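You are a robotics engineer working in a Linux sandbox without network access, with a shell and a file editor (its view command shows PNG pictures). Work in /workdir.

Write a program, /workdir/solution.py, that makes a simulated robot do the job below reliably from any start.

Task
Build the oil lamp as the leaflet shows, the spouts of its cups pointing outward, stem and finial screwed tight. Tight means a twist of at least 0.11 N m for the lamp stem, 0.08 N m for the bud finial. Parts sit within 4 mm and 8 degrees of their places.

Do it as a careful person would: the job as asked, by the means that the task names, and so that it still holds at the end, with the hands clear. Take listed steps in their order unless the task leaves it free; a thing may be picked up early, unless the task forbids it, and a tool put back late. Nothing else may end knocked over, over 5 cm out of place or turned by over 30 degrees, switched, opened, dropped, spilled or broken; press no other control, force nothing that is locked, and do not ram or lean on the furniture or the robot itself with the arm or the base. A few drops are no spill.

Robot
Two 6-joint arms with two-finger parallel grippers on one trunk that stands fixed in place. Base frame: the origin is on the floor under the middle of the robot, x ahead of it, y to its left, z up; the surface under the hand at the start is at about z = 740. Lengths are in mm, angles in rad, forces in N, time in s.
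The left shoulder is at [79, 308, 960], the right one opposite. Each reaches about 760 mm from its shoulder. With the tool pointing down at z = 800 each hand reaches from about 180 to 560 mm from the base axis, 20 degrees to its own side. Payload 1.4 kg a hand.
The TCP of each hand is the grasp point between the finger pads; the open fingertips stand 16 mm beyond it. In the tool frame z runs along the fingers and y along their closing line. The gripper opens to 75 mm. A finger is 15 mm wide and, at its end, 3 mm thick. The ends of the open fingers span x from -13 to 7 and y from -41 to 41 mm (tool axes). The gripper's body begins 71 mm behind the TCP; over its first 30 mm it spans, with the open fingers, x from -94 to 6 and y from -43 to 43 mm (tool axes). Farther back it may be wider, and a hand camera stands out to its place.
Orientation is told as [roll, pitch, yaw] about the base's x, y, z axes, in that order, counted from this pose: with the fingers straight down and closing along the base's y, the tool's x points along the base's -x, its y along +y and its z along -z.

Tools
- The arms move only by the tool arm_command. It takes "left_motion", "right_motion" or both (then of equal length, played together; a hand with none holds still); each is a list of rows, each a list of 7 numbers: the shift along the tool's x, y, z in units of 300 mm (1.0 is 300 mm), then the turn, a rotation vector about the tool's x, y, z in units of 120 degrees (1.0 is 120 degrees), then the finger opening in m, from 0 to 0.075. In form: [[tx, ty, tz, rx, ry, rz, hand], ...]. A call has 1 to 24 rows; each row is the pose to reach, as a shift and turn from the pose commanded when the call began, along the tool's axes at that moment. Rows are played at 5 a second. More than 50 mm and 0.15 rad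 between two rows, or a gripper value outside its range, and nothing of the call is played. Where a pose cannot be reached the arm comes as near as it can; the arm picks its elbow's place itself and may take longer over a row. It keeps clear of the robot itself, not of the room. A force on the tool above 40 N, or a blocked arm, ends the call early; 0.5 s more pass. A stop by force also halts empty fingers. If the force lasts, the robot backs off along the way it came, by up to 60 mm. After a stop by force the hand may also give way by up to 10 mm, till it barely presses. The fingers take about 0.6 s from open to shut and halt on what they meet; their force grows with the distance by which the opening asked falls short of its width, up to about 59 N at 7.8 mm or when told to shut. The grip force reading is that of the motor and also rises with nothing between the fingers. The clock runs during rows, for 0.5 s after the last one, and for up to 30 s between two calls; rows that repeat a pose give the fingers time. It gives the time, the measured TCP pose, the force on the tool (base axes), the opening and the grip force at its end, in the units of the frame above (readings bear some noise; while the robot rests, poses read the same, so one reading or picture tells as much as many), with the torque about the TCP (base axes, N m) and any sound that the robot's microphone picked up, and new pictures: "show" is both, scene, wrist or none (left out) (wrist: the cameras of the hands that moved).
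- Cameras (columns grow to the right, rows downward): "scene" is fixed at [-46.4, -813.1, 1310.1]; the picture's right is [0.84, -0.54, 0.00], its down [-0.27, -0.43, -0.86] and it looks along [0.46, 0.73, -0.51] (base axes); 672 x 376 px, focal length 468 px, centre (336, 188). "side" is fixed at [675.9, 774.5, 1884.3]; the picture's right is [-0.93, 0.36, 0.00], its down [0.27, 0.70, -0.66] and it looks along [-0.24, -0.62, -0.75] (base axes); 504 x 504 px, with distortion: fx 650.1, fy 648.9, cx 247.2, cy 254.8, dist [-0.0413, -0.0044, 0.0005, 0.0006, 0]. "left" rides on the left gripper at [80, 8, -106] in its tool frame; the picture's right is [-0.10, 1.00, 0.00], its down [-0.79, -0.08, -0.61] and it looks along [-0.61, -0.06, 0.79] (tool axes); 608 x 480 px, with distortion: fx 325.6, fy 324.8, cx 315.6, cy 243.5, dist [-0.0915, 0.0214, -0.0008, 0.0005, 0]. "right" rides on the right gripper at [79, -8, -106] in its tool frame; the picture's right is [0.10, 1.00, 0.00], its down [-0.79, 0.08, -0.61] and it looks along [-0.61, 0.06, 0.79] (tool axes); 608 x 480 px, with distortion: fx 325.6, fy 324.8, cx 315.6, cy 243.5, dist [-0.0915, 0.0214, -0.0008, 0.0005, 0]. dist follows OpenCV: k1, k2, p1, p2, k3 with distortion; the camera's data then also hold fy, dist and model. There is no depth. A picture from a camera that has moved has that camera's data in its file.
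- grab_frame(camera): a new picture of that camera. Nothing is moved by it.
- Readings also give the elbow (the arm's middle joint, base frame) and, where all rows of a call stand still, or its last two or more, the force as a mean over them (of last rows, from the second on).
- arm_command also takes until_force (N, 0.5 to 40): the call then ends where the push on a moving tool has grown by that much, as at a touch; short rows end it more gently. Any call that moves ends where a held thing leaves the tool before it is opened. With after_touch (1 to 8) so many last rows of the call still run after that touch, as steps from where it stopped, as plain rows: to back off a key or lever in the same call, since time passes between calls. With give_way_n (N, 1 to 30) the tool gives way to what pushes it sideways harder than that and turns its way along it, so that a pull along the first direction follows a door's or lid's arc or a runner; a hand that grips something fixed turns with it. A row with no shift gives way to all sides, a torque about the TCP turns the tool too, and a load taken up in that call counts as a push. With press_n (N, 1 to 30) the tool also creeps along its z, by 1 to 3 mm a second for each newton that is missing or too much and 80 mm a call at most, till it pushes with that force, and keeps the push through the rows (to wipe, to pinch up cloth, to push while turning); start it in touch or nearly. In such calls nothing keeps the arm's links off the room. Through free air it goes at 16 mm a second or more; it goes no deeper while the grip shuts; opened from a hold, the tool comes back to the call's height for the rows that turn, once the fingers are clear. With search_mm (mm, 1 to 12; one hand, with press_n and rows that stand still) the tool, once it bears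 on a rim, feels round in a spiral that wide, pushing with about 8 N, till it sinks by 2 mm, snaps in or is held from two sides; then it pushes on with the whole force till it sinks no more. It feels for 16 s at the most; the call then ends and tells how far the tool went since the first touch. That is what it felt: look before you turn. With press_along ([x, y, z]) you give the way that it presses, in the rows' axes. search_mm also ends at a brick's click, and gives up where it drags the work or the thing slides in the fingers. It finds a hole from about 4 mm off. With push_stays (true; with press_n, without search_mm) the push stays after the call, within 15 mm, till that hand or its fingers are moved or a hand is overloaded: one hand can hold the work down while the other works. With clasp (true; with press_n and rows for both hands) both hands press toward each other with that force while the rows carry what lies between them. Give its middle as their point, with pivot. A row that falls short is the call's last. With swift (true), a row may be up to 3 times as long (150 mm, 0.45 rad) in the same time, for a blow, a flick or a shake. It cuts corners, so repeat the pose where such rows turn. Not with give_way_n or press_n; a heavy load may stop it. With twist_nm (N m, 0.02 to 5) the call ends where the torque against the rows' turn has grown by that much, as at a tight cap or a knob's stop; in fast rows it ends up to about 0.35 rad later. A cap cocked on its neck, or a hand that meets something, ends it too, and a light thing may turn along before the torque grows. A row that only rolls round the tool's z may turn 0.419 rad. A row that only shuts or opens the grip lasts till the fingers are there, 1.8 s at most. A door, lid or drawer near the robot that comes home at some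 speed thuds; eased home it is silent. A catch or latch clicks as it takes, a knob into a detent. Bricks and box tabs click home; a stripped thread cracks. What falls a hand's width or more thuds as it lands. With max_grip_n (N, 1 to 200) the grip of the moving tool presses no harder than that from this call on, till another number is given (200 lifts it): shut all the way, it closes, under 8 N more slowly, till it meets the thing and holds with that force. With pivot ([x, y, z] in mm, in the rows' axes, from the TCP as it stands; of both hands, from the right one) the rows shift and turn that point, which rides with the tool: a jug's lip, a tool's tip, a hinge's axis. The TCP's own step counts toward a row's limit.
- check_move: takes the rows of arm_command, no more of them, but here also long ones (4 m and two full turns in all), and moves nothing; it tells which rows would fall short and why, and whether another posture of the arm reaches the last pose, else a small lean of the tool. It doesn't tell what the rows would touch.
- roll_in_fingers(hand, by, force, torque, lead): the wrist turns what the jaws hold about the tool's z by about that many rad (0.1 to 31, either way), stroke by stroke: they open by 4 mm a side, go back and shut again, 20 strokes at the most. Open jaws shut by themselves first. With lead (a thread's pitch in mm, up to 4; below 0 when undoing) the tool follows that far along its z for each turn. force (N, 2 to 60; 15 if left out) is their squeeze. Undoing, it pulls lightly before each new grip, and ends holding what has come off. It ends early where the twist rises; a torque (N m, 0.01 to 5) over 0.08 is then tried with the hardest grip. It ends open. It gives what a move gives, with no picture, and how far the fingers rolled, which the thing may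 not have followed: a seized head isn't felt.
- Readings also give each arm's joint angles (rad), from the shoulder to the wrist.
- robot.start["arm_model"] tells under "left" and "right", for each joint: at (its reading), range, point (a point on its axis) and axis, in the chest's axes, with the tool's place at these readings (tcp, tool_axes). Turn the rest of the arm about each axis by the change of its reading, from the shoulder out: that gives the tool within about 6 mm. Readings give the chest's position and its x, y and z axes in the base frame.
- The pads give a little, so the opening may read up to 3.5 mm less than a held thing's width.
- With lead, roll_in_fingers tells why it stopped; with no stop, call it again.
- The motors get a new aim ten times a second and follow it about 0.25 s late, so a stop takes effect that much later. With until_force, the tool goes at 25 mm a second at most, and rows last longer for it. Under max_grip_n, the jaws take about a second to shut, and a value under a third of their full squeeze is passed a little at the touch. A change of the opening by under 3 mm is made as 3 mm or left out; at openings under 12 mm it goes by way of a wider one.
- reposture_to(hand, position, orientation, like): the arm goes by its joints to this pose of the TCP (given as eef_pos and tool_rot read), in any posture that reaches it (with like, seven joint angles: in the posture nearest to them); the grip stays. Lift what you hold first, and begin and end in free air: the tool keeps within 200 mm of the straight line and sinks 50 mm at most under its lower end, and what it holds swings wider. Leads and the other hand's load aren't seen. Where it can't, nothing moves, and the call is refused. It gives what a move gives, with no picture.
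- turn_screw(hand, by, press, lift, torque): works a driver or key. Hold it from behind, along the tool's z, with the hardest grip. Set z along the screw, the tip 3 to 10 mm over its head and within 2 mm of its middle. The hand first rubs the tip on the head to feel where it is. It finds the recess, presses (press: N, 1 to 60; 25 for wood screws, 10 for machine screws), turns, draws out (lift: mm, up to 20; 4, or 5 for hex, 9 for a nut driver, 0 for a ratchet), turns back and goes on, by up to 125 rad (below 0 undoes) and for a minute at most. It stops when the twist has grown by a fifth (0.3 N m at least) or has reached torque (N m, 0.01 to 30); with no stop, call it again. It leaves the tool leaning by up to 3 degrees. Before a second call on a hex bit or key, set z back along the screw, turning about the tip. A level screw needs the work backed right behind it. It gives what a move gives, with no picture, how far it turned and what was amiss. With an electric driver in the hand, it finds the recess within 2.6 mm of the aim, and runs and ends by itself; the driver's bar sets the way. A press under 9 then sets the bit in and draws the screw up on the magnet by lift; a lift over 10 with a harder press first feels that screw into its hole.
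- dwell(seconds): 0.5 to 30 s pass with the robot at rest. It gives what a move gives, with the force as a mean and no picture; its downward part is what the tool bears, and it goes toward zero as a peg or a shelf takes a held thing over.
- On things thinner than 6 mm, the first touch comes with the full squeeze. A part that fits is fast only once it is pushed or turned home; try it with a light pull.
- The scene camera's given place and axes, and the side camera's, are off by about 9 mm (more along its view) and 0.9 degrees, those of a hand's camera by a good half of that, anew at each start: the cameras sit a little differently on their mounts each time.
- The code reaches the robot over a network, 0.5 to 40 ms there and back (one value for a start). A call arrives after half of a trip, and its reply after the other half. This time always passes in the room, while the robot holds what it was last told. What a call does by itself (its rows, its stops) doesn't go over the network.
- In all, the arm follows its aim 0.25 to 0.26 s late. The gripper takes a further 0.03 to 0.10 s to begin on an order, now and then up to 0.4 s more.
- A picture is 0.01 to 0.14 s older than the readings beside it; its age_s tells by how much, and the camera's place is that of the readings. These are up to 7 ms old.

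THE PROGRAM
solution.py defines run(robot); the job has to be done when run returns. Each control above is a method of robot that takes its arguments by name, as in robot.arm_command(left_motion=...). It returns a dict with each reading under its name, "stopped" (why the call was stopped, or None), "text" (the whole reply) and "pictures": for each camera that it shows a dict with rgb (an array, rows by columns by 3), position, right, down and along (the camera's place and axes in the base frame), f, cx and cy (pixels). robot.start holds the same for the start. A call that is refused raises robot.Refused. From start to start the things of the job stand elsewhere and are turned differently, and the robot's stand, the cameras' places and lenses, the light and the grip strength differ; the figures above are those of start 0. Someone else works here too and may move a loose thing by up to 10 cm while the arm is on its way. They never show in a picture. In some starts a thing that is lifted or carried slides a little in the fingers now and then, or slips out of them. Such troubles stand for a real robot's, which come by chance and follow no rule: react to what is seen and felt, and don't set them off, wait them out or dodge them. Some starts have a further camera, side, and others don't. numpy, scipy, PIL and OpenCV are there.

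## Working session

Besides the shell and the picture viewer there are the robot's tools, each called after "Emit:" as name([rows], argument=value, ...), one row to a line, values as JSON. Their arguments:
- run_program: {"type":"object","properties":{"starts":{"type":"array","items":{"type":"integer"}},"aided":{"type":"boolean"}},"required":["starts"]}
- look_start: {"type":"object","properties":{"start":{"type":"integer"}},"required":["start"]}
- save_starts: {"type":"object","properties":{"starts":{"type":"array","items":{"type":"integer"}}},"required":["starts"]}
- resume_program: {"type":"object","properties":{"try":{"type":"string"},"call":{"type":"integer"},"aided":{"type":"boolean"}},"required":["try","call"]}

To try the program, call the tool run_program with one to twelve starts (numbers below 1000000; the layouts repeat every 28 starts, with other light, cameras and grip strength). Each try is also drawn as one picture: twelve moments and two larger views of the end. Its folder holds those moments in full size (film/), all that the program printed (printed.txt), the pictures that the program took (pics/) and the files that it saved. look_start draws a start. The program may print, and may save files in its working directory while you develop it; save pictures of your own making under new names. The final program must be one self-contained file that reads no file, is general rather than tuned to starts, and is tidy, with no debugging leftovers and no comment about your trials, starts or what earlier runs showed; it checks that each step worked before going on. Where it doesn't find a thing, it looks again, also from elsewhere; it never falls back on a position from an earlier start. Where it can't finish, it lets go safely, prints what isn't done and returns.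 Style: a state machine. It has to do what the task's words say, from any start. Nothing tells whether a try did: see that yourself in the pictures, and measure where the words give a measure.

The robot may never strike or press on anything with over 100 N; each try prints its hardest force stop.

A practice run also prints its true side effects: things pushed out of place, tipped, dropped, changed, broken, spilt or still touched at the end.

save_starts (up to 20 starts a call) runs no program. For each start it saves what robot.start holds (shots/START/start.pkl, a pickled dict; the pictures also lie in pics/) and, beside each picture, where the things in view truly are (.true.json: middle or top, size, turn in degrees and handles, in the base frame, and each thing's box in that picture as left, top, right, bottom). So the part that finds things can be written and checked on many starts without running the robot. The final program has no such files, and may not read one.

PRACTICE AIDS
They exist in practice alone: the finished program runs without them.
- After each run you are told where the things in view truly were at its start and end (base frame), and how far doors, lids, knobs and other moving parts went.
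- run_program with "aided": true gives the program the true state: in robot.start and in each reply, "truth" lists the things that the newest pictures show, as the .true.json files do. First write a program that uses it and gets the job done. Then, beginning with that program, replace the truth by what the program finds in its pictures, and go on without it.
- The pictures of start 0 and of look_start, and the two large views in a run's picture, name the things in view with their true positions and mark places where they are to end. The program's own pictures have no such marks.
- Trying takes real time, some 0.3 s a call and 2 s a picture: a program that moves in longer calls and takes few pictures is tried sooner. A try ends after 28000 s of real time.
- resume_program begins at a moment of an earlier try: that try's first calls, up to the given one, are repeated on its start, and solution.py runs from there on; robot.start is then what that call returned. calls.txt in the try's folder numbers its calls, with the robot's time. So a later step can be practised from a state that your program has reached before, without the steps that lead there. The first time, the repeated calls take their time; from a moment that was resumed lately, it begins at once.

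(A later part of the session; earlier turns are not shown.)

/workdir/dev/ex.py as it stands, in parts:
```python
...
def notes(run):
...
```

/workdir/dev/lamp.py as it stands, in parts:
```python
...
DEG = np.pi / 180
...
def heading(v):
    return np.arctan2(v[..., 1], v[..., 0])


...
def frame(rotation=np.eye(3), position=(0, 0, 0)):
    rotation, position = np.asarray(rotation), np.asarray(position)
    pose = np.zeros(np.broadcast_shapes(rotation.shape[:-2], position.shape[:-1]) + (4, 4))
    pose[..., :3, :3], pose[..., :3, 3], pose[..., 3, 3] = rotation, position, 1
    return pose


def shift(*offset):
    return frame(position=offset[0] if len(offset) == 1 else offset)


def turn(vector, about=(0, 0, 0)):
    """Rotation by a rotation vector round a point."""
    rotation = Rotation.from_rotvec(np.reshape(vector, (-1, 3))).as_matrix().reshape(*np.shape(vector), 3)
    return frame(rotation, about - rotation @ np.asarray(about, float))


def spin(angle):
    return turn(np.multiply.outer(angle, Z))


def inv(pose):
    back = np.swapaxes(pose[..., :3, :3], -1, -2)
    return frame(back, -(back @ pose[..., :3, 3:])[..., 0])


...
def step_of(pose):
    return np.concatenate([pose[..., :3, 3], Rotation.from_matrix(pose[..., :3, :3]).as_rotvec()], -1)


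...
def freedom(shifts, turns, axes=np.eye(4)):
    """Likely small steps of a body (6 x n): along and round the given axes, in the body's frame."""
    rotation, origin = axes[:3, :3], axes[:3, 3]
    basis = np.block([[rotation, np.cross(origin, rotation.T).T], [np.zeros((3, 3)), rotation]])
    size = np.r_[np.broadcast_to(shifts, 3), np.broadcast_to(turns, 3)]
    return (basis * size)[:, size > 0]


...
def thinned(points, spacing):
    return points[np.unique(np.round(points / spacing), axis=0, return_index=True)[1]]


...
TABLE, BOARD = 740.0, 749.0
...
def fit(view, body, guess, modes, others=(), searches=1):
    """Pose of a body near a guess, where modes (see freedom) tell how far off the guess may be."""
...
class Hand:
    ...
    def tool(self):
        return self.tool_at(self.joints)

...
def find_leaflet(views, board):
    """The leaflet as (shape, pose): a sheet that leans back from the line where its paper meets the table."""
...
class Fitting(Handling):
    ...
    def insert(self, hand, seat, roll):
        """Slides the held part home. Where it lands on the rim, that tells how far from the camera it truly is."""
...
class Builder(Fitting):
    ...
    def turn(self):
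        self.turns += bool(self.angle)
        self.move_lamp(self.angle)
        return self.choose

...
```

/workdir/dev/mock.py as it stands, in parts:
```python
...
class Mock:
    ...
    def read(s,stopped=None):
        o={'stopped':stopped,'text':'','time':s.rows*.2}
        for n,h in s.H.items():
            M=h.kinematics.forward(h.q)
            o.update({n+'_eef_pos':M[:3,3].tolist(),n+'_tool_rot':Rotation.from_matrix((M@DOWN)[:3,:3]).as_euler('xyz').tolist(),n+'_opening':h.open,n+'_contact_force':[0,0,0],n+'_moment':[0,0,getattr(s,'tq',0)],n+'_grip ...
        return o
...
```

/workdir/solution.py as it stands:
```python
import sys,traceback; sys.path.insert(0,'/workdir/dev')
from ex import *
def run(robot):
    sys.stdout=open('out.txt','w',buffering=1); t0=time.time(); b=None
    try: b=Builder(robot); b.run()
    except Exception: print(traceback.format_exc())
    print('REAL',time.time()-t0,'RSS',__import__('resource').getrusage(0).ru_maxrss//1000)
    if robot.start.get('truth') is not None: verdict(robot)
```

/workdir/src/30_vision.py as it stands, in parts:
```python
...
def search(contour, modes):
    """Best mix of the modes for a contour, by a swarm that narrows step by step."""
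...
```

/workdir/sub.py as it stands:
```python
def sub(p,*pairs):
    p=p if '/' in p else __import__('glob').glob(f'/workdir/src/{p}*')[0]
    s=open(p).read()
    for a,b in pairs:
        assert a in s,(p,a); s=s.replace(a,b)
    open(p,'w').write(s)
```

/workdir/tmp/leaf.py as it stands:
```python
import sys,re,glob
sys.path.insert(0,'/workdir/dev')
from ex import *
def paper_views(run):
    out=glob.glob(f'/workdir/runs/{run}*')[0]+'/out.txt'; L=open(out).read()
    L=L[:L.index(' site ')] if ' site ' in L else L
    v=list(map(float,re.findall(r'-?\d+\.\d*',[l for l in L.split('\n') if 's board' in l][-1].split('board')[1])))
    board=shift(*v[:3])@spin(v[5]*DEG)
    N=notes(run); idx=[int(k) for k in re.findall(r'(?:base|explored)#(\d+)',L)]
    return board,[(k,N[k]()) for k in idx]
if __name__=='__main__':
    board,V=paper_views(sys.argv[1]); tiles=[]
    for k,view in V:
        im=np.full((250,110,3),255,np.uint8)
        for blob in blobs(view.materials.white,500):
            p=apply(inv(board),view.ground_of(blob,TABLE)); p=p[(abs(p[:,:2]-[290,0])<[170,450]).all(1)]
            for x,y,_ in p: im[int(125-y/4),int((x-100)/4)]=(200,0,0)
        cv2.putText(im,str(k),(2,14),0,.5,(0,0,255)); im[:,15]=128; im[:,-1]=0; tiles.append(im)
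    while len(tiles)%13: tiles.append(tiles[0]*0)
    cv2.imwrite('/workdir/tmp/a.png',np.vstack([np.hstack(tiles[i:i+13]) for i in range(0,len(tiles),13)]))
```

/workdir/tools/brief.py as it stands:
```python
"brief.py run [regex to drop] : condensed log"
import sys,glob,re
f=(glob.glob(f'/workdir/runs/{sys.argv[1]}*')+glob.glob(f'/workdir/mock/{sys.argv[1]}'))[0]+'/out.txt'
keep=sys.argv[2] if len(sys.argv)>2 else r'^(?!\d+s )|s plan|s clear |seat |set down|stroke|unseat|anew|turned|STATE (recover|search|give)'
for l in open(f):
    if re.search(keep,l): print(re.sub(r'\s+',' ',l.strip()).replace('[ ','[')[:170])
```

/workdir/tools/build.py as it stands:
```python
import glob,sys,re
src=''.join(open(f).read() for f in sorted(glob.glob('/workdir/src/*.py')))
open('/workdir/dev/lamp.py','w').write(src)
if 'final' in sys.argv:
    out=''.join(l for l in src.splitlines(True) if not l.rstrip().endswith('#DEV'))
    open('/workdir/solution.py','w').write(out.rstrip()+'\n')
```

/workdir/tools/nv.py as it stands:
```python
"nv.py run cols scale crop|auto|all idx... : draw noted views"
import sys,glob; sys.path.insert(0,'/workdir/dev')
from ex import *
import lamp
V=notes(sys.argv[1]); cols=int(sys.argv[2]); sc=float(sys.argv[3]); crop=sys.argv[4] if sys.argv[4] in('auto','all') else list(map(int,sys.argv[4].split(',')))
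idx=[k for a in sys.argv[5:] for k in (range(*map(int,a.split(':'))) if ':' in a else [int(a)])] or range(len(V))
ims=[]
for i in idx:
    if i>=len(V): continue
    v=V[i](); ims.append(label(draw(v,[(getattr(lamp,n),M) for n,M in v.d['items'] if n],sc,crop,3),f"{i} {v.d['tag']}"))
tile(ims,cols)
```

View /workdir/tmp/a.png

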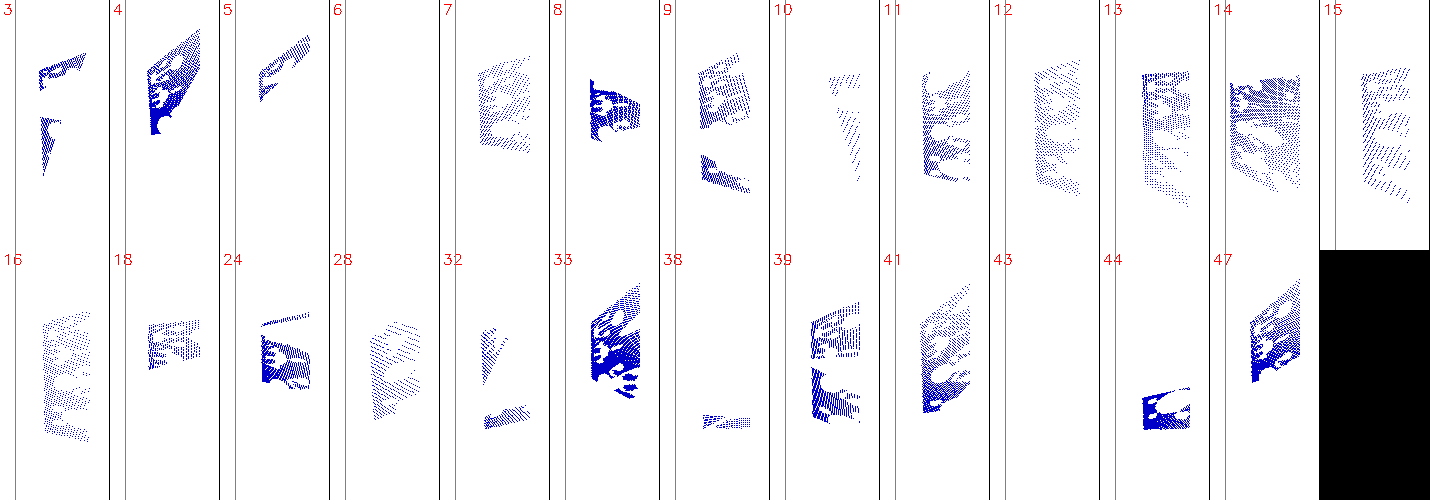

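```bash
cd /workdir && sed -n 20,37p runs/048_start187/out.txt | cut -c1-200; python - <<'E'
from sub import sub
sub('55',('''    paper = thinned(np.concatenate(paper), 4)
    turns = spin(np.arange(-40, 41) * DEG)
    depths = turns[:, :3, 0] @ paper.T
    fronts = np.percentile(depths, 0.4, axis=1)
    best = (depths < fronts[:, None] + 20).sum(1).argmax()
    along = (paper @ turns[best, :3, 1])[depths[best] < fronts[best] + 20]
    low, high = np.percentile(along, [1, 99])
''','''    paper, turns, fronts = np.concatenate(paper), spin(np.arange(-30, 31) * DEG), np.arange(130, 400, 2)
    depths = turns[:, :3, 0] @ paper.T
    counts = np.array([np.searchsorted(np.sort(row), fronts + [[-24], [0], [24]]) for row in depths])
    best, at = np.unravel_index(np.diff(counts, 2, axis=1).argmax(), (len(turns), len(fronts)))
    along = (paper @ turns[best, :3, 1])[abs(depths[best] - fronts[at] - 12) <= 12]
    low, high = np.percentile(along, [1, 99])
'''),('shift(fronts[best] - 2, (low + high) / 2, TABLE - BOARD)','shift(fronts[at] - 4, (low + high) / 2, TABLE - BOARD)'))
E
python tools/build.py; cat > tmp/leaf2.py <<'E'
import sys; sys.path.insert(0,'/workdir/tmp')
from leaf import *
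for run in sys.argv[1:]:
    board,V=paper_views(run); out=open(glob.glob(f'/workdir/runs/{run}*')[0]+'/out.txt').read()
    v=list(map(float,re.findall(r'-?\d+\.\d*',[l for l in out.split('\n') if 's board' in l][-1].split('board')[1])))
    old=inv(board)@frame(Rotation.from_rotvec(np.radians(v[9:12])).as_matrix(),v[6:9])
    sh,new=find_leaflet([x for k,x in V],board); new=inv(board)@new
    print(run,int(run.split('start')[1])%28,'old',old[:2,3].round(),round(heading(old[:3,1])/DEG-90),'new',new[:2,3].round(),round(heading(new[:3,1])/DEG-90),'half',sh.points[:,1].max().round())
E
cd dev && python ../tmp/leaf2.py $(ls ../runs | grep "^04[78]")
```

```text
7s base#9 right 0.66 461 [ 0.6  1.46 -0.45][-0.11 0.01 0.22]
8s errors right [-0.0, 0.3, 0.62, -0.6, 0.16, 1.57] [-2.35 0.72 -0.37][ 0.2 -0.52 -0.83] [-0.02  0.02  0.15 -0.01] [-0.   -0.    0.62] [ 441.01 -371.68   26.98]
8s fingers left 0.76 [0.25 2.67 2.84][ 0.15 0.06 -0.03]
9s base#10 left 0.71 251 [-25.6 -22.55 32.91][-5.14 4.39 0.55]
10s fingers left 0.80 [0.15 2.72 2.78][0.17 0.12 0.02]
11s base#11 left 0.75 310 [-3.64 -4.72 3.19][-0.27 0.46 -0.99]
11s again [6.89 7.61 9.86][-1.29 1.39 -0.55]
12s base#12 left 0.72 311 [ 3.23 -2.15 3.13][-0.47 -0.01 -0.13]
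13s     moving [ 1.14 -0.01 -0.61][-0.11 0.07 0.27]
13s base#13 left 0.72 307 [ 2.46 -4.22 0.74][-0.16 0.36 -0.13]
15s base#14 left 0.73 249 [ -2.37 27.03 -31.72][ 3.06 0.84 -0.47]
16s     moving [ 0.53 0.11 -0.87][-0.09 -0.08 -0.24]
16s     moving [-0.14 -0.2  0.2 ][ 0.  0.02 -0.29]
16s base#15 left 0.72 306 [-2.27 -2.3 -0.51][-0.53 0.17 -0.12]
17s     moving [ 0.66 0.65 -0.04][-0.05 -0.01 -0.36]
17s base#16 left 0.73 259 [-1.64 -0.32 2.99][-0.43 0.08 -0.16]
18s errors left [0.39, 0.55, -0.47, 4.3, 2.76, -3.83] [0.13 2.19 2.77][-0.14 0.12 0.07] [ 0.06 -0.1   0.23  0.03] [-0.63  2.89  2.09] [ 441.84 -374.98   26.64]
19s board [ 432.99 -366.01 749. ][ 0.   0.  -45.36] [ 757.7 -409.82 740. ][ 17.86 19.37 -84.01]
047_start142 2 old [266.  80.] -10 new [264.  81.] -11 half 222.0
047_start143 3 old [266.  50.] -7 new [268.  54.] -8 half 225.0
047_start146 6 old [253. 149.] -9 new [256. 147.] -9 half 224.0
047_start157 17 old [ 218. -126.] 6 new [ 216. -127.] 6 half 224.0
047_start158 18 old [266.  -5.] 4 new [273. -11.] 4 half 220.0
047_start162 22 old [262.  87.] -8 new [260.  85.] -8 half 223.0
047_start163 23 old [167.  42.] 6 new [179.  83.] 1 half 226.0
047_start164 24 old [227. 142.] -6 new [226. 143.] -6 half 219.0
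048_start168 0 old [217.  -4.] 0 new [214.  -2.] 0 half 224.0
048_start170 2 old [266.  80.] -10 new [265.  83.] -11 half 222.0
048_start171 3 old [268.  46.] -7 new [270.  54.] -8 half 229.0
048_start175 7 old [261.  30.] 5 new [261.  27.] 6 half 220.0
048_start183 15 old [234. 127.] -10 new [234. 135.] -11 half 226.0
048_start186 18 old [273.  -1.] 3 new [273.  -7.] 3 half 219.0
048_start187 19 old [269. 211.] -40 new [262.  -1.] 2 half 223.0
048_start191 23 old [196.  92.] -5 new [195.  93.] -4 half 228.0
```

```bash
cd /workdir/dev && sed -i 's/(?:base|explored)#/(?:base|explored|lamp\\?)#/' ../tmp/leaf.py && python ../tmp/leaf2.py 048_start187 037_start75 $(ls ../runs | grep -E "start(47|103|131)$") && python ../tmp/leaf.py 037_start75
```

```text
048_start187 19 old [269. 211.] -40 new [262.  -1.] 2 half 223.0
037_start75 19 old [308. 277.] -33 new [267. -14.] 2 half 231.0Traceback (most recent call last):
  File "/workdir/dev/../tmp/leaf2.py", line 4, in <module>
    board,V=paper_views(run); out=open(glob.glob(f'/workdir/runs/{run}*')[0]+'/out.txt').read()
            ~~~~~~~~~~~^^^^^
  File "/workdir/tmp/leaf.py", line 7, in paper_views
    v=list(map(float,re.findall(r'-?\d+\.\d*',[l for l in L.split('\n') if 's board' in l][-1].split('board')[1])))
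                                              ~~~~~~~~~~~~~~~~~~~~~~~~~~~~~~~~~~~~~~~~~~~~^^^^
IndexError: list index out of range
```

View /workdir/tmp/a.png

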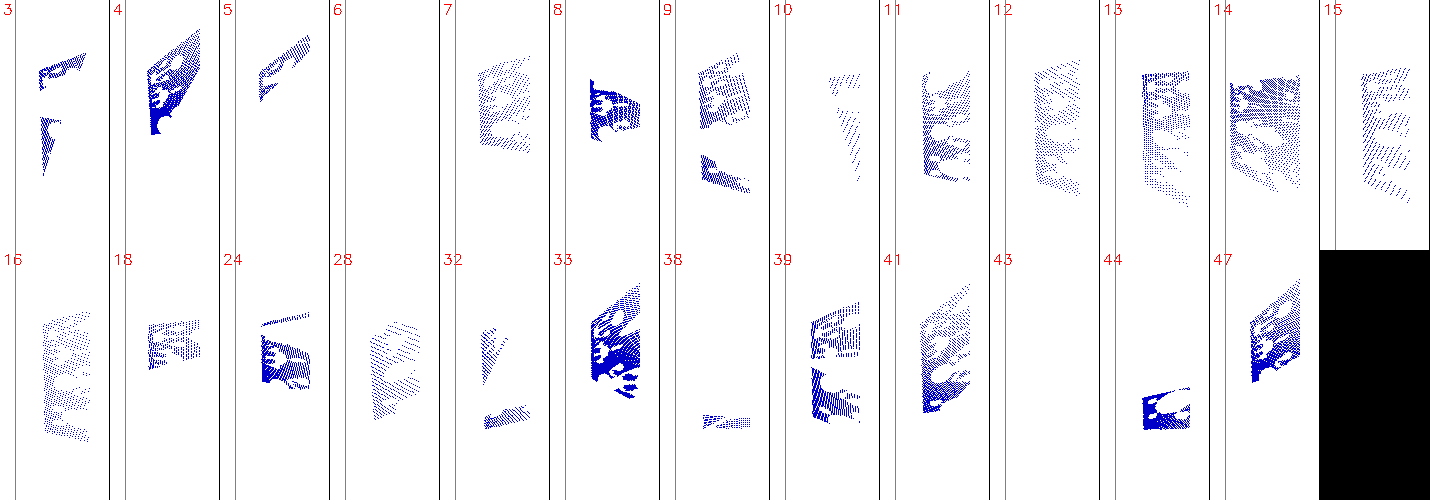

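```bash
cd /workdir && for d in runs/04[678]*; do echo "== $d $(grep -c 'again' $d/out.txt) again; $(grep REAL $d/out.txt)"; python tools/brief.py $(basename $d) '^(?!\d+s )' | grep -v "REAL\|built" | sort | uniq -c | cut -c1-150; done 2>&1 | grep -v "^$" | head -120
```

```text
== runs/046_start114 0 again; 
== runs/046_start116 0 again; REAL 2380.528388738632
      1 pick: the cup is not where it was
      1 pick: the finial is not where it was
== runs/046_start118 0 again; 
== runs/046_start120 0 again; REAL 2360.0886781215668
== runs/046_start121 0 again; REAL 2548.2264609336853
      1 lay_down: left hand out of reach, approached as far as the arm can
== runs/046_start122 0 again; REAL 2378.6004717350006
      1 lay_down: out of reach
      1 pick: the stem is not where it was
== runs/046_start123 0 again; REAL 2884.1872675418854
      1 lay_down: the finial is not where it was
      2 mount: the arm does not go into its seat
      1 pick: right hand out of reach, approached as far as the arm can
      1 pick: stopped in row 7 (right hand): the held thing left the tool; the commanded pose is now the measured one
      1 pick: the cup is not where it was
      1 the cup has fallen
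== runs/046_start125 0 again; REAL 2336.4943828582764
      1 pick: the finial is not where it was
== runs/046_start126 0 again; REAL 2225.5763194561005
== runs/046_start134 0 again; 
== runs/047_start142 0 again; REAL 1879.7600512504578
      1 Not done: 2 x cup not fitted; 1 x dish not fitted; 1 x finial not fitted
      8 mount: the cup does not go into its seat
      1 pick: stopped in row 7 (right hand): the held thing left the tool; the commanded pose is now the measured one
      1 pick: the cup is not where it was
      1 recover: the cup does not sit in its place
      1 the cup has fallen
== runs/047_start143 0 again; 
      1 pick: stopped in row 6 (left hand): the held thing left the tool; the commanded pose is now the measured one
      1 the arm has fallen
== runs/047_start146 0 again; REAL 1119.733731508255
      1 mount: stopped in row 5 (right hand): the held thing left the tool; the commanded pose is now the measured one
      1 mount: the cup does not go into its seat
      1 the dish has fallen
== runs/047_start157 0 again; REAL 1113.74320602417
      1 mount: stopped in row 8 (left hand): the held thing left the tool; the commanded pose is now the measured one
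      1 pick: the collar is not where it was
      1 plan: no hand can take the arm as it lies
      1 the arm has fallen
== runs/047_start158 0 again; REAL 1032.4328668117523
      1 Not done: 1 x finial not fitted
      2 not found: finial
      1 pick: stopped in row 7 (right hand): the held thing left the tool; the commanded pose is now the measured one
      1 pick: the fingers missed the cup
      1 recover: the finial does not sit in its place
      1 the cup has fallen
      1 tighten: the fingers missed the finial
      2 turn: no hand can turn the stem
== runs/047_start162 0 again; REAL 1091.9189291000366
== runs/047_start163 0 again; REAL 754.3480956554413
      1 Not done: 1 x arm not fitted; 1 x collar not fitted; 1 x stem not fitted; 5 x cup not fitted; 1 x dish not fitted; 1 x finial not fitted
      2 pick: something keeps the fingers from the arm
      1 pick: stopped in row 9 (left hand): the force on the tool passed its limit at 40 N (the readings are from after the stop); the commanded pose 
      4 pick: the arm is not where it was
      8 plan: no hand can take the arm as it lies
      1 survey: stopped in row 7 (right hand): the arm was blocked; the commanded pose is now the measured one
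== runs/047_start164 0 again; REAL 1428.6164286136627
      2 mount: the stem does not go into its seat
      2 pick: stopped in row 6 (right hand): the held thing left the tool; the commanded pose is now the measured one
      1 pick: the stem is not where it was
      2 the cup has fallen
== runs/048_start168 9 again; REAL 1497.242558479309 RSS 322
      1 Not done: 4 x arm not fitted; 1 x collar not fitted; 1 x stem not fitted; 5 x cup not fitted; 1 x dish not fitted; 1 x finial not fitted
      1 mount: stopped in row 7 (left hand): the held thing left the tool; the commanded pose is now the measured one
      7 mount: the arm does not go into its seat
      1 mount: the arm has slipped out of the fingers
      1 pick: something keeps the fingers from the arm
      2 pick: the arm is not where it was
      1 pick: the fingers missed the arm
      2 the arm has fallen
== runs/048_start170 0 again; REAL 828.5155420303345 RSS 300
== runs/048_start171 0 again; REAL 953.5274429321289 RSS 280
      1 pick: stopped in row 6 (right hand): the held thing left the tool; the commanded pose is now the measured one
      1 the cup has fallen
== runs/048_start175 1 again; REAL 1077.4756073951721 RSS 302
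      1 pick: left hand out of reach, approached as far as the arm can
      1 pick: stopped in row 7 (left hand): the held thing left the tool; the commanded pose is now the measured one
      1 the stem has fallen
== runs/048_start183 1 again; REAL 941.1681973934174 RSS 298
      1 pick: the cup is not where it was
== runs/048_start186 2 again; REAL 887.0331258773804 RSS 298
== runs/048_start187 1 again; REAL 552.1190009117126 RSS 280
      1 Not done: 1 x stem not fitted; 5 x cup not fitted; 1 x dish not fitted; 1 x finial not fitted
      1 pick: the fingers missed the arm
      7 plan: no hand can take the stem as it lies
== runs/048_start191 1 again; REAL 1037.6975312232971 RSS 298
      1 mount: stopped in row 7 (right hand): the held thing left the tool; the commanded pose is now the measured one
      2 pick: the cup is not where it was
      1 the dish has fallen
```

```bash
cd /workdir && grep -h -B3 -A2 "again" runs/048_start1{68,75,83,86,91}/out.txt | grep -v " tap \|moving" | cut -c1-130 | grep -A1 -B1 again | head -70; for s in 170 171 175 183 186 191; do python - <<E
import re
L=open('runs/048_start$s/out.txt').read().split('\n'); out=[]; cur=None
for i,l in enumerate(L):
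    m=re.search(r's seat (\w+)',l)
    if m: out.append([m[1][:2],0])
    elif ' miss ' in l and ' tap ' not in L[i+1] and out: out[-1][1]+=1
print($s,' '.join(f'{k}{n}' for k,n in out))
E
done
```

```text
76s STATE recover
76s again [-15.15 -3.6  0.16][ 1.36 -3.63 -0.1 ]
76s again [-9.59 -4.18 4.72][ 1.31 -1.92 0.04]
77s lamp#184 0.67 352 [-1.29 0.84 2.32][0.28 0.17 0. ]
77s again [-11.48 -4.78 -1.19][ 1.28 -2.67 0.6 ]
77s lamp#185 0.66 360 [ 0.74 -0.64 0.17][-0.02 -0.04 0.05]
--
77s seat arm right 0 2.97 0.00 3.67
78s again [-9.96 4.45 8.52][-0.8 -1.85 -0.16]
78s held#186 0.52 0.53 140 [-1.45 -0.01 1.48][-0.44 6.49 -0.02]
--
84s set down arm right [ 272.97 -282.9   765.3 ] 10.00 0.65 7
84s again [10.52 2.24 -4.25][0.69 3.73 0.68]
84s again [16.32 5.75 2.09][-1.07 4.38 0.95]
84s held#232 0.53 0.55 126 [-0.69 -0.08 1.02][-0.16 -0.23 0.11]
--
84s STATE recover
85s again [13.93 -8.84 6.14][ 3.09 3.72 -0.61]
85s again [ 9.52 -8.02 1.84][ 2.67 2.19 -0.08]
85s lamp#237 0.70 424 [-0.12 -0.61 -0.31][ 0.03 0.05 -0.26]
--
124s STATE pick
124s again [10.97 -3.54 5.12][ 0.89 0.7 -1.22]
124s examine#441 arm 0.01 [1.69 0.1 1.03][-0.63 -0.15 -5.01]
--
78s STATE recover
79s again [-1.41 -0.5 -2.09][-1.48 -1.66 -0.45]
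80s lamp#146 0.50 1124 [ 1.69 -0.9 -0.51][-0.1  0.12 0.14]
--
127s seat finial right 0 0.02 60.00 48.55
127s again [-9.02 2.52 -7.04][ 0.25 -1.37 -0.37]
127s held#326 0.58 0.57 122 [-0.18 0.07 0.27][ 0.14 -0.55 -0.75]
--
21s explored#21 left 168.11 4399.20 87 [0, 0, 1, 5, 1, 1]
21s again [-1.05 -8.72 -7.01][ 1.65 -0.53 0.61]
22s board [417.  1. 749.][ 0. 0. -0.] [690.62 -3.29 740. ][-0.63 23.99 2.95]
--
84s route 12 4 25
84s again [-10.5  -0.31 -6.45][-0.67 -1.61 0.36]
84s examine#208 cup 0.56 [ 1.94 -3.69 -1.02][ 0.16 0.27 -0.61]
--
4s base#2 right 0.61 456 [ 3.5 -1.38 0.12][-0.58 0.35 0.1 ]
5s again [ -0.43 -11.44 -11.71][ 2.77 -0.24 -0.07]
5s base#3 right 0.61 459 [1.97 0.64 2.39][ 0.42 0.45 -0.23]
170 ar1 ar2 ar1 ar1 ar1 co1 st1 cu1 cu1 cu2 cu1 cu1 di0 fi1
171 ar1 ar2 ar1 ar1 ar1 co1 st0 cu1 cu1 cu1 cu1 cu1 di1 fi0
175 ar0 ar1 ar1 ar1 ar1 co0 st1 cu1 cu1 cu2 cu1 cu1 di1 fi0
183 ar0 ar1 ar0 ar0 ar0 co0 st1 cu1 cu1 cu1 cu2 cu3 di0 fi1
186 ar2 ar1 ar1 ar1 ar0 co1 st1 cu1 cu1 cu1 cu1 cu0 di1 fi1
191 ar0 ar1 ar1 ar1 ar1 co1 st1 cu1 cu1 cu1 cu1 cu1 di0 di1 fi1
```

```bash
cd /workdir && sed -n 95,239p src/30_vision.py; python tools/nv.py 048_start168 3 2.5 190,110,430,320 75 76 81 85 90 103
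```

```text
def grown(mask, pixels):
    disc = cv2.getStructuringElement(cv2.MORPH_ELLIPSE, (2 * abs(pixels) + 1,) * 2)
    return (cv2.dilate if pixels > 0 else cv2.erode)(mask.astype(np.uint8), disc) > 0


def blobs(mask, least):
    """The mask's connected pieces of at least so many pixels, the largest first."""
    _, labels, stats, _ = cv2.connectedComponentsWithStats(mask.astype(np.uint8))
    return [labels == k + 1 for k in np.argsort(-stats[1:, 4]) if stats[k + 1, 4] >= least]


class Contour:
    """The edges that a view should show of a shape, or of a rigid group of (shape, pose), and those it does show."""

    def __init__(self, view, body, pose, others=(), spacing=3):
        self.view, self.local = view, inv(view.pose) @ pose
        members = [(body, np.eye(4))] if isinstance(body, Shape) else body
        eye = inv(self.local)[:3, 3]
        outlines = [(place, *shape.outline(apply(inv(place), eye), spacing / view.focal[0])) for shape, place in members]
        points = np.concatenate([apply(place, points) for place, points, _, _ in outlines])
        along = np.concatenate([along @ place[:3, :3].T for place, _, along, _ in outlines])
        outward = np.concatenate([outward @ place[:3, :3].T for place, _, _, outward in outlines])
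        seen = apply(self.local, points)
        keep = (seen[:, 2] > 20) & view.inside(view.pixels(seen))
        for shape, place in [*members, *((other, inv(pose) @ place) for other, place in [*view.blockers, *others])]:
            back = inv(place)
            keep[keep] = ~shape.hides(apply(back, eye), apply(back, points[keep]))
        if len(members) == 1: self.src = (members[0][0].src[0][keep], members[0][0].src[1][keep])  #DEV
        self.points, self.seen = points[keep], seen[keep]
        self.pixels = view.pixels(self.seen)
        self.normals = unit(self.motion(along[keep])) @ [[0, -1], [1, 0]]
        side = (self.motion(outward[keep]) * self.normals).sum(1)
        self.normals[side < 0] *= -1
        self.rim = (side != 0) & members[0][0].brass

    def __len__(self):
        return len(self.points)

    def motion(self, directions):
        return (self.view.pixels(self.seen + 0.01 * directions @ self.local[:3, :3].T) - self.pixels) / 0.01

    def jacobian(self):
        """Pixels across the edge for each unit of a small step of the shape."""
        slide = np.stack([(self.motion(axis) * self.normals).sum(1) for axis in (X, Y, Z)], 1)
        return np.c_[slide, np.cross(self.points, slide)]

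    def edges(self, reach):
        """Offsets and weights of the picture's edges across the contour; brass ending counts most."""
        offsets = np.arange(-reach - 0.5, reach + 0.75, 0.5)
        grid = self.pixels[:, None] + offsets[:, None] * self.normals[:, None]
        sideways = (self.normals @ [[0, 1], [-1, 0]])[:, None]
        values = sum(cv2.remap(self.view.features(), (grid + k * sideways).astype(np.float32), None,
                               cv2.INTER_LINEAR, borderMode=cv2.BORDER_REPLICATE) for k in (-1.2, 0, 1.2)) / 3
        slope = values[:, 2:] - values[:, :-2]
        fading = np.maximum(-slope[..., 3], 0) * self.rim[:, None]
        strength = np.hypot(norm(slope[..., :3]), fading)
        a, b, c, fading = strength[:, :-2], strength[:, 1:-1], strength[:, 2:], fading[:, 1:-1]
        peak = (b > a) & (b >= c)
        offsets = offsets[2:-2] + 0.25 * peak * (a - c) / np.minimum(a - 2 * b + c, -1e-6)
        plain = np.where(self.rim[:, None], 0.6, 1)
        weights = peak * b * b / (b * b + 100) * (plain + (1 - plain) * fading ** 2 / (fading ** 2 + 64))
        best = np.argsort(-weights, 1)[:, :max(4, int(0.8 * reach))]
        return np.take_along_axis(offsets, best, 1), np.take_along_axis(weights, best, 1)


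def nearest_edges(offsets, weights, guess, blur):
    """Expected offset of each contour point, and how far it can be trusted."""
    likely = weights * np.exp(-0.5 * ((offsets - guess[:, None]) / blur) ** 2)
    total = likely.sum(1)
    trust = total / (total + 0.15) * np.minimum(2 * likely.max(1) + 0.2, 1)
    return (likely * offsets).sum(1) / (total + 1e-9), 0.3 * trust / blur ** 2


def agreement(offsets, weights, guess=0, blur=0.8):
    return (weights * np.exp(-0.5 * ((offsets - np.reshape(guess, (-1, 1))) / blur) ** 2)).max(1)


def search(contour, modes):
    """Best mix of the modes for a contour, by a swarm that narrows step by step."""
    effect = contour.jacobian() @ modes
    reach = float(np.clip(np.ceil(2.5 * norm(effect).max()), 5, 45))
    offsets, weights = (part.astype(np.float32) for part in contour.edges(reach))
    grid = np.arange(-reach, reach + 0.1, 0.25, dtype=np.float32)
    rows = np.arange(len(effect), dtype=np.int32) * len(grid)
    size = modes.shape[1]
    shake = np.linalg.cholesky(np.linalg.inv(effect.T @ effect / len(effect) + 4 * np.eye(size)))
    swarm = RNG.normal(size=(min(3000, 40 * 3 ** size), size))
    for blur, keep, children in ((2.0, 80, 10), (1.4, 50, 10), (1.0, 25, 14), (0.8, 8, 25), (0.7, 1, 0)):
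        table = functools.reduce(np.maximum, (weight[:, None] * np.exp(-0.5 * ((offset[:, None] - grid) / blur) ** 2)
                                              for offset, weight in zip(offsets.T, weights.T)))
        table[:, [0, -1]] = 0
        for spread in (0.5, 0.35):
            moved = swarm.astype(np.float32) @ effect.T.astype(np.float32)
            cells = np.clip((moved + reach) * 4 + 0.5, 0, len(grid) - 1).astype(np.int32) + rows
            merit = table.ravel()[cells].mean(1) - 0.004 * (swarm ** 2).sum(1)
            swarm = swarm[np.argsort(-merit)[:keep]]
            jitter = RNG.normal(size=(len(swarm) * children, size)) @ shake.T * blur * spread
            swarm = np.concatenate([swarm, np.repeat(swarm, children, 0) + jitter])
    return swarm[0]


def fit(view, body, guess, modes, others=(), searches=1):
    """Pose of a body near a guess, where modes (see freedom) tell how far off the guess may be."""
    mix = np.zeros(modes.shape[1])
    for attempt in range(searches):
        contour = Contour(view, body, guess @ nudge(modes @ mix), others, 4)
        if len(contour) >= 10:
            mix += search(contour, modes / 2 ** attempt) / 2 ** attempt
    for blur in (1.2, 0.9, 0.7):
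        contour = Contour(view, body, guess @ nudge(modes @ mix), others)
        if len(contour) < 10:
            return Fit(guess, 0.0, np.zeros((6, 6)), 0)
        offsets, weights = contour.edges(4)
        jacobian = contour.jacobian()
        effect, change = jacobian @ modes, np.zeros(len(mix))
        for _ in range(6):
            wanted, trust = nearest_edges(offsets, weights, effect @ change, blur)
            change = np.linalg.solve((effect.T * trust) @ effect + np.eye(len(mix)), effect.T @ (trust * wanted) - mix)
        mix += change
    score = agreement(offsets, weights, effect @ change).mean()
    return Fit(guess @ nudge(modes @ mix), score, (jacobian.T * trust) @ jacobian, len(contour))


def overlay(view, points, spacing, poses, evidence, blob):
    """Slides the outline of points, in each pose, to where it covers the most evidence round a blob.

    Gives the poses, moved level, and the evidence that each covers.
    """
    middles = apply(poses, points.mean(0))
    cell = 1.25 * spacing * view.focal[0] / apply(inv(view.pose), middles[0])[2]
    spreads = [np.round((view.project(apply(pose, points)) - centre) / cell).clip(-200, 200).astype(np.int16)
               for pose, centre in zip(poses, view.project(middles))]
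    reach = int(max(abs(spread).max() for spread in spreads))
    field = np.pad(cv2.resize(evidence, None, fx=1 / cell, fy=1 / cell, interpolation=cv2.INTER_AREA), reach + 2)
    left, top, width, height = (np.array(cv2.boundingRect(blob.astype(np.uint8))) / cell).astype(int)
    field = field[top:top + height + 2 * reach + 5, left:left + width + 2 * reach + 5]
    moved, merits = [], []
    for pose, middle, spread in zip(poses, middles, spreads):
        outline = np.zeros((2 * reach + 1,) * 2, np.float32)
        outline[spread[:, 1] + reach, spread[:, 0] + reach] = 1
        _, merit, _, place = cv2.minMaxLoc(cv2.matchTemplate(field, outline, cv2.TM_CCORR))
        moved.append(shift(view.on_plane((np.add(place, [left, top]) - 1.5) * cell, middle[2])[0] - middle) @ pose)
        merits.append(merit * cell ** 2)
    return np.array(moved), np.array(merits)
```

View /workdir/tmp/a.png

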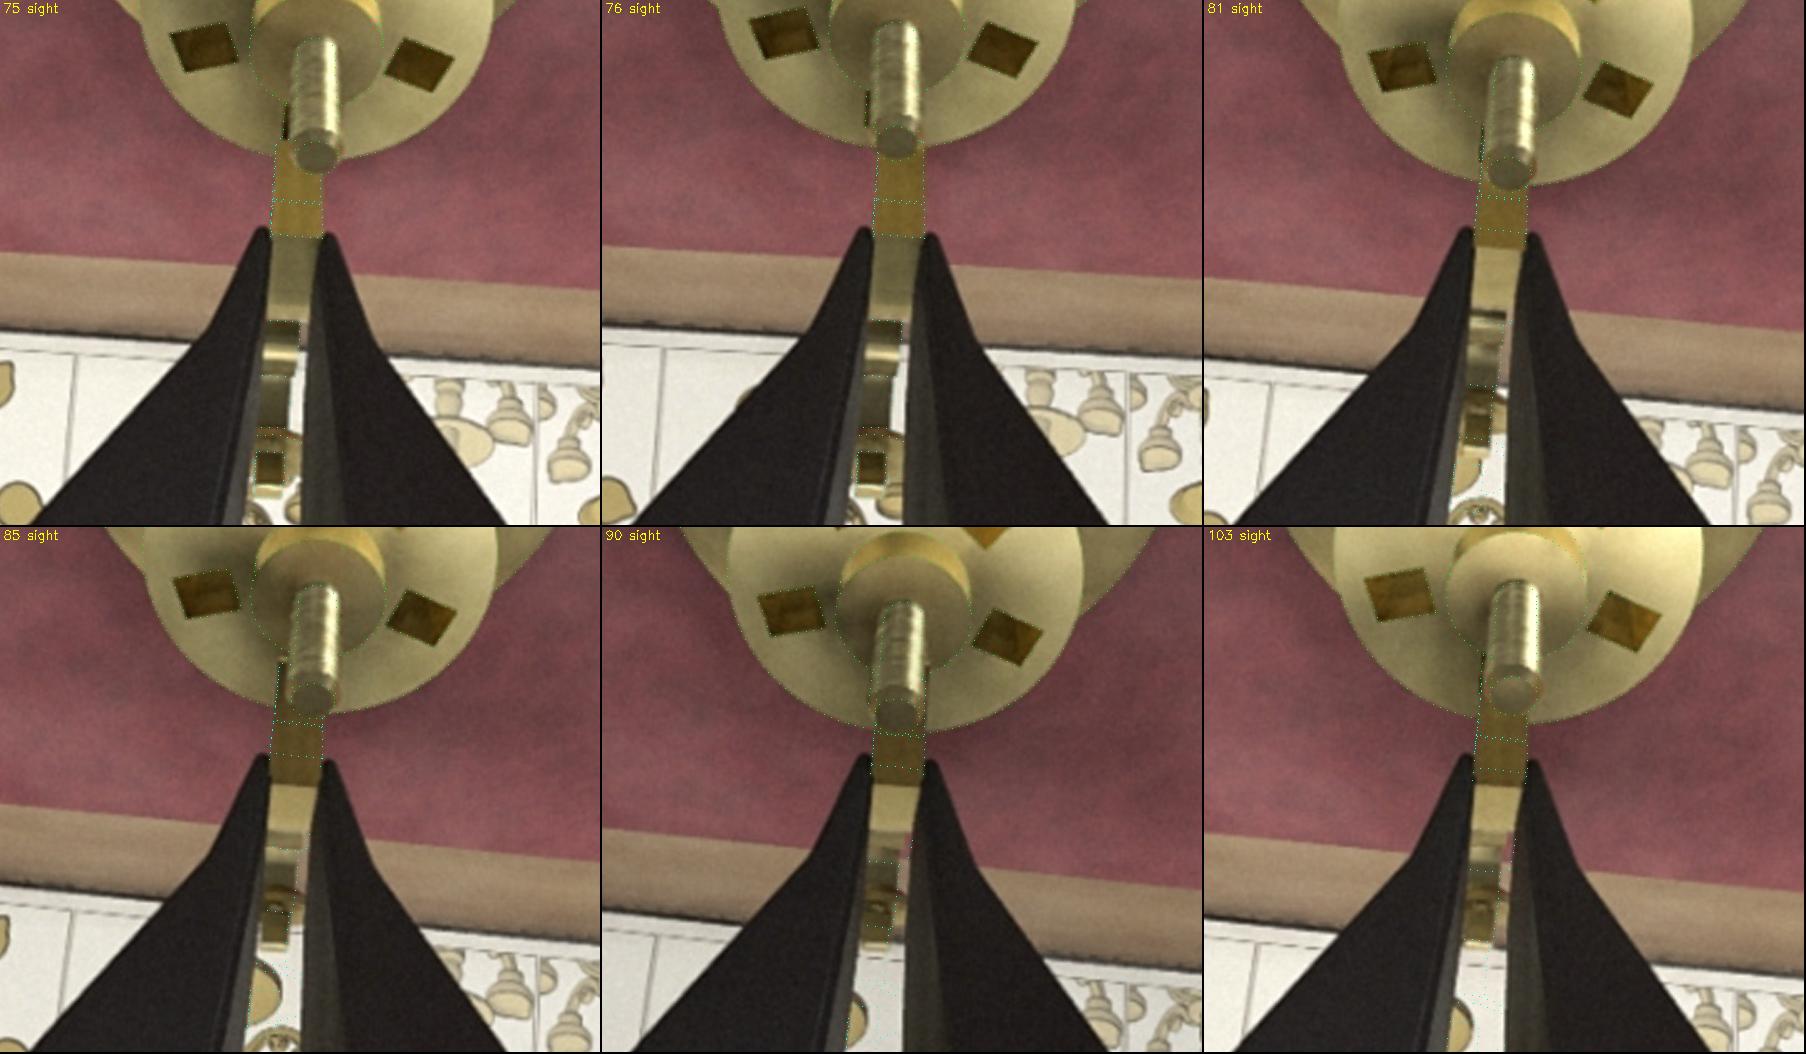

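```bash
cd /workdir/dev && cat > ../tmp/pivot.py <<'E'
import sys,re,glob; sys.path.insert(0,'/workdir/dev')
from ex import *
import lamp
run=sys.argv[1]; N=notes(run); L=open(glob.glob(f'/workdir/runs/{run}*')[0]+'/out.txt').read()
idx=list(map(int,sys.argv[2:])) or [int(k) for k in re.findall(r'sight#(\d+)',L)][::3]
for k in idx:
    v=N[k](); items=[(getattr(lamp,n),M) for n,M in v.d['items'] if n]; shape,pose=items[0]; others=items[1:]
    held=inv(v.tool)@pose; out=[]
    base=fit(v,shape,pose,freedom([1.5,.7,1.5],[.02,.04,.03],inv(held)@shift(0,0,8)),others,2)
    for a in (0,-14,14,-28,28):
        h=turn(a*DEG*Y,9*Z)@held
        f=fit(v,shape,v.tool@h,freedom([4,1,4],[.04,.2,.06],inv(h)@shift(0,0,8)),others,3)
        s=step_of(inv(v.tool@shift(0,0,9))@f.pose@inv(held)@shift(0,0,9))
        out.append(f'{f.score:.2f}/{f.count:3d}({s[0]:4.1f},{s[2]:4.1f},{s[4]/DEG:3.0f})')
    print(k,v.d['items'][0][0][:4],f'{base.score:.2f}/{base.count}',*out)
E
python ../tmp/pivot.py 048_start168 75 76 78 79 81 82 85 87 90 99 103 107 113 115 117 119 120 121
```

```text
75 ARM 0.51/134 0.52/132( 0.3,-0.5,  0) 0.40/145( 2.3,-3.6,-10) 0.53/130( 0.2,-0.5,  0) 0.37/ 93(-1.2, 0.6,-38) 0.37/102( 1.5,-2.3, 17)
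76 ARM 0.53/128 0.53/131( 0.5,-0.9,  0) 0.40/151( 2.4,-3.8,-10) 0.53/130( 0.5,-0.8,  0) 0.34/ 85(-2.5, 2.7,-31) 0.38/112( 0.3, 0.1, 17)
78 ARM 0.42/87 0.39/103(-2.3,-3.0,-10) 0.39/103(-2.3,-2.5,-10) 0.53/ 88(-2.2, 0.3, 13) 0.36/ 60(-2.8,-0.3,-32) 0.41/ 57( 3.9, 2.9, 25)
79 ARM 0.42/89 0.44/105( 4.5,-0.5, -5) 0.42/100(-5.7,-5.8, -7) 0.50/ 87(-3.1,-0.1, 15) 0.30/ 64( 3.3,-1.4,-35) 0.40/ 78( 4.0, 3.0, 25)
81 ARM 0.41/114 0.43/114( 2.0,-0.6, -1) 0.41/106( 1.6, 0.1, -1) 0.48/125(-2.3,-0.5, 13) 0.20/ 64(-3.4,-1.9,-42) 0.44/140(-2.7, 2.3, 30)
82 ARM 0.41/116 0.49/118(-2.0,-1.4, 13) 0.36/112( 5.2,-0.3, -3) 0.47/113(-2.2,-0.9, 13) 0.35/ 47(-0.3,-1.3,-47) 0.37/103(-1.9, 0.9, 30)
85 ARM 0.42/130 0.52/111(-4.2,-0.8, 20) 0.40/127(-2.0,-6.1, -7) 0.53/119(-3.8,-0.8, 20) 0.39/ 53(-2.3,-2.0,-48) 0.51/107(-3.9,-0.5, 20)
87 ARM 0.38/123 0.37/126(-2.0,-6.0, -7) 0.37/129(-1.4,-6.1, -5) 0.49/114(-2.8,-2.1, 20) 0.40/ 66(-4.2, 1.0,-44) 0.51/105(-3.3,-1.4, 20)
90 ARM 0.35/119 0.39/111(-1.1,-1.9, 11) 0.28/ 85(-5.8,-4.5,-14) 0.45/104(-1.6, 0.6, 22) 0.43/ 76(-3.5,-0.5,-43) 0.46/104(-1.6, 0.8, 22)
99 ARM 0.35/130 0.39/119(-0.8, 0.4, 14) 0.25/105(-3.3,-2.2,-13) 0.46/118(-3.6,-2.5, 31) 0.37/ 67(-5.6,-1.4,-45) 0.45/118(-5.0,-4.3, 19)
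103 ARM 0.34/126 0.35/130(-0.4,-3.8,  1) 0.33/110(-1.1,-4.4,-11) 0.45/119(-4.7,-5.9, 19) 0.42/ 63(-4.6,-1.1,-40) 0.45/120(-5.2,-5.4, 19)
107 ARM 0.33/122 0.32/119(-2.1,-1.6, -0) 0.20/ 69(-7.9,-1.4,-37) 0.45/118(-5.3,-5.3, 19) 0.47/ 76(-4.5,-0.9,-40) 0.40/126(-1.4,-0.5, 13)
113 ARM 0.48/130 0.46/112(-0.3, 3.8, 10) 0.38/132(-4.2,-6.5, -5) 0.56/130(-2.6, 7.2,  9) 0.35/151(-3.2, 0.7,-21) 0.53/ 95(-2.9, 0.6, 30)
115 ARM 0.46/129 0.50/122(-5.7,-1.7,  6) 0.49/128(-4.7,-2.6,  6) 0.51/123(-6.2,-0.9,  5) 0.40/138(-1.5,-0.9,-11) 0.46/103(-5.1, 2.0, 24)
117 ARM 0.49/100 0.49/ 97(-0.8, 1.1, -0) 0.41/120(-4.2, 2.0,-23) 0.49/100(-0.5, 0.7, -0) 0.41/109(-3.7, 1.0,-23) 0.44/ 68( 3.7, 4.6, 39)
119 ARM 0.44/90 0.46/ 90(-1.2, 1.7, -0) 0.42/ 99( 1.6, 2.7,-10) 0.45/ 87(-0.6, 1.2, -0) 0.39/101(-1.2,-0.9,-14) 0.46/ 62( 2.4, 4.3, 31)
120 ARM 0.40/84 0.46/ 81( 1.4, 1.2, -4) 0.44/ 82(-5.4,-2.8, -8) 0.49/ 75(-2.6,-2.0, 13) 0.39/ 86(-1.2, 0.5,-29) 0.45/ 72(-1.4,-2.1, 21)
121 ARM 0.43/78 0.44/ 76(-1.3, 0.4, -2) 0.41/ 82(-3.7,-4.2, -9) 0.43/ 93(-0.3,-3.5, -3) 0.41/ 88( 2.9, 1.6,-20) 0.57/ 29(-0.0, 0.8, 32)
```

```bash
cd /workdir/dev && cat > ../tmp/pivot2.py <<'E'
import sys,re,glob; sys.path.insert(0,'/workdir/dev')
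from ex import *
import lamp
for run in sys.argv[1:]:
  N=notes(run); L=open(glob.glob(f'/workdir/runs/{run}*')[0]+'/out.txt').read(); n=0
  for k in [int(k) for k in re.findall(r'held#(\d+)',L)]+[int(k) for k in re.findall(r'sight#(\d+)',L)][::3]:
    v=N[k](); items=[(getattr(lamp,n),M) for n,M in v.d['items'] if n]; shape,pose=items[0]; others=items[1:]
    held=inv(v.tool)@pose; out=[]; n+=1
    base=fit(v,shape,pose,freedom([1.5,.7,1.5],[.02,.04,.03],inv(held)@shift(0,0,8)),others,2)
    for a in (0,-14,14):
        h=turn(a*DEG*Y,9*Z)@held
        f=fit(v,shape,v.tool@h,freedom([4,1,4],[.04,.2,.06],inv(h)@shift(0,0,8)),others,3)
        s=step_of(inv(v.tool@shift(0,0,9))@f.pose@inv(held)@shift(0,0,9))
        if f.score>base.score+0.025: out.append(f'{a}: {f.score:.2f}/{f.count:3d}({s[0]:4.1f},{s[2]:4.1f},{s[4]/DEG:3.0f})')
    if out: print(run,k,v.d['tag'],v.d['items'][0][0][:4],f'{base.score:.2f}/{base.count}',*out)
  print(run,n,'views')
E
(python ../tmp/pivot2.py 048_start170 048_start183 048_start171 & python ../tmp/pivot2.py 048_start186 048_start191 048_start175; wait)
```

```text
048_start170 100 sight ARM 0.58/60 0: 0.61/ 62( 2.4,-0.4, -1)
048_start170 54 views
048_start183 97 held ARM 0.54/139 14: 0.57/145(-1.6, 2.3, -1)
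048_start183 139 held STEM 0.61/171 -14: 0.64/ 95( 2.9, 4.1, 10)
048_start183 64 views
048_start171 65 held ARM 0.39/129 0: 0.44/116(-2.1, 2.9, -1) -14: 0.45/116(-2.3, 3.0, -1) 14: 0.43/125(-2.2, 3.2, -1)
048_start171 79 held ARM 0.45/119 14: 0.48/120(-1.0, 1.6, -0)
048_start171 57 sight ARM 0.52/109 -14: 0.55/117( 0.9,-1.3,  0)
048_start171 61 views
048_start186 44 held ARM 0.39/122 0: 0.43/127(-2.7, 3.7, -1) 14: 0.42/133(-2.7, 4.0, -1)
048_start186 75 sight ARM 0.44/85 0: 0.50/ 94(-0.6, 1.0, -0) -14: 0.50/ 77(-4.7,-2.1, -9) 14: 0.49/ 94(-0.3, 1.0, -0)
048_start186 56 views
048_start191 59 views
048_start175 77 held ARM 0.43/123 0: 0.47/104(-2.3, 3.3, -1) -14: 0.47/105(-2.5, 3.4, -1) 14: 0.47/107(-2.2, 3.4, -1)
048_start175 300 held CUP 0.46/97 14: 0.50/112(-0.3, 1.2,  2)
048_start175 69 views
```

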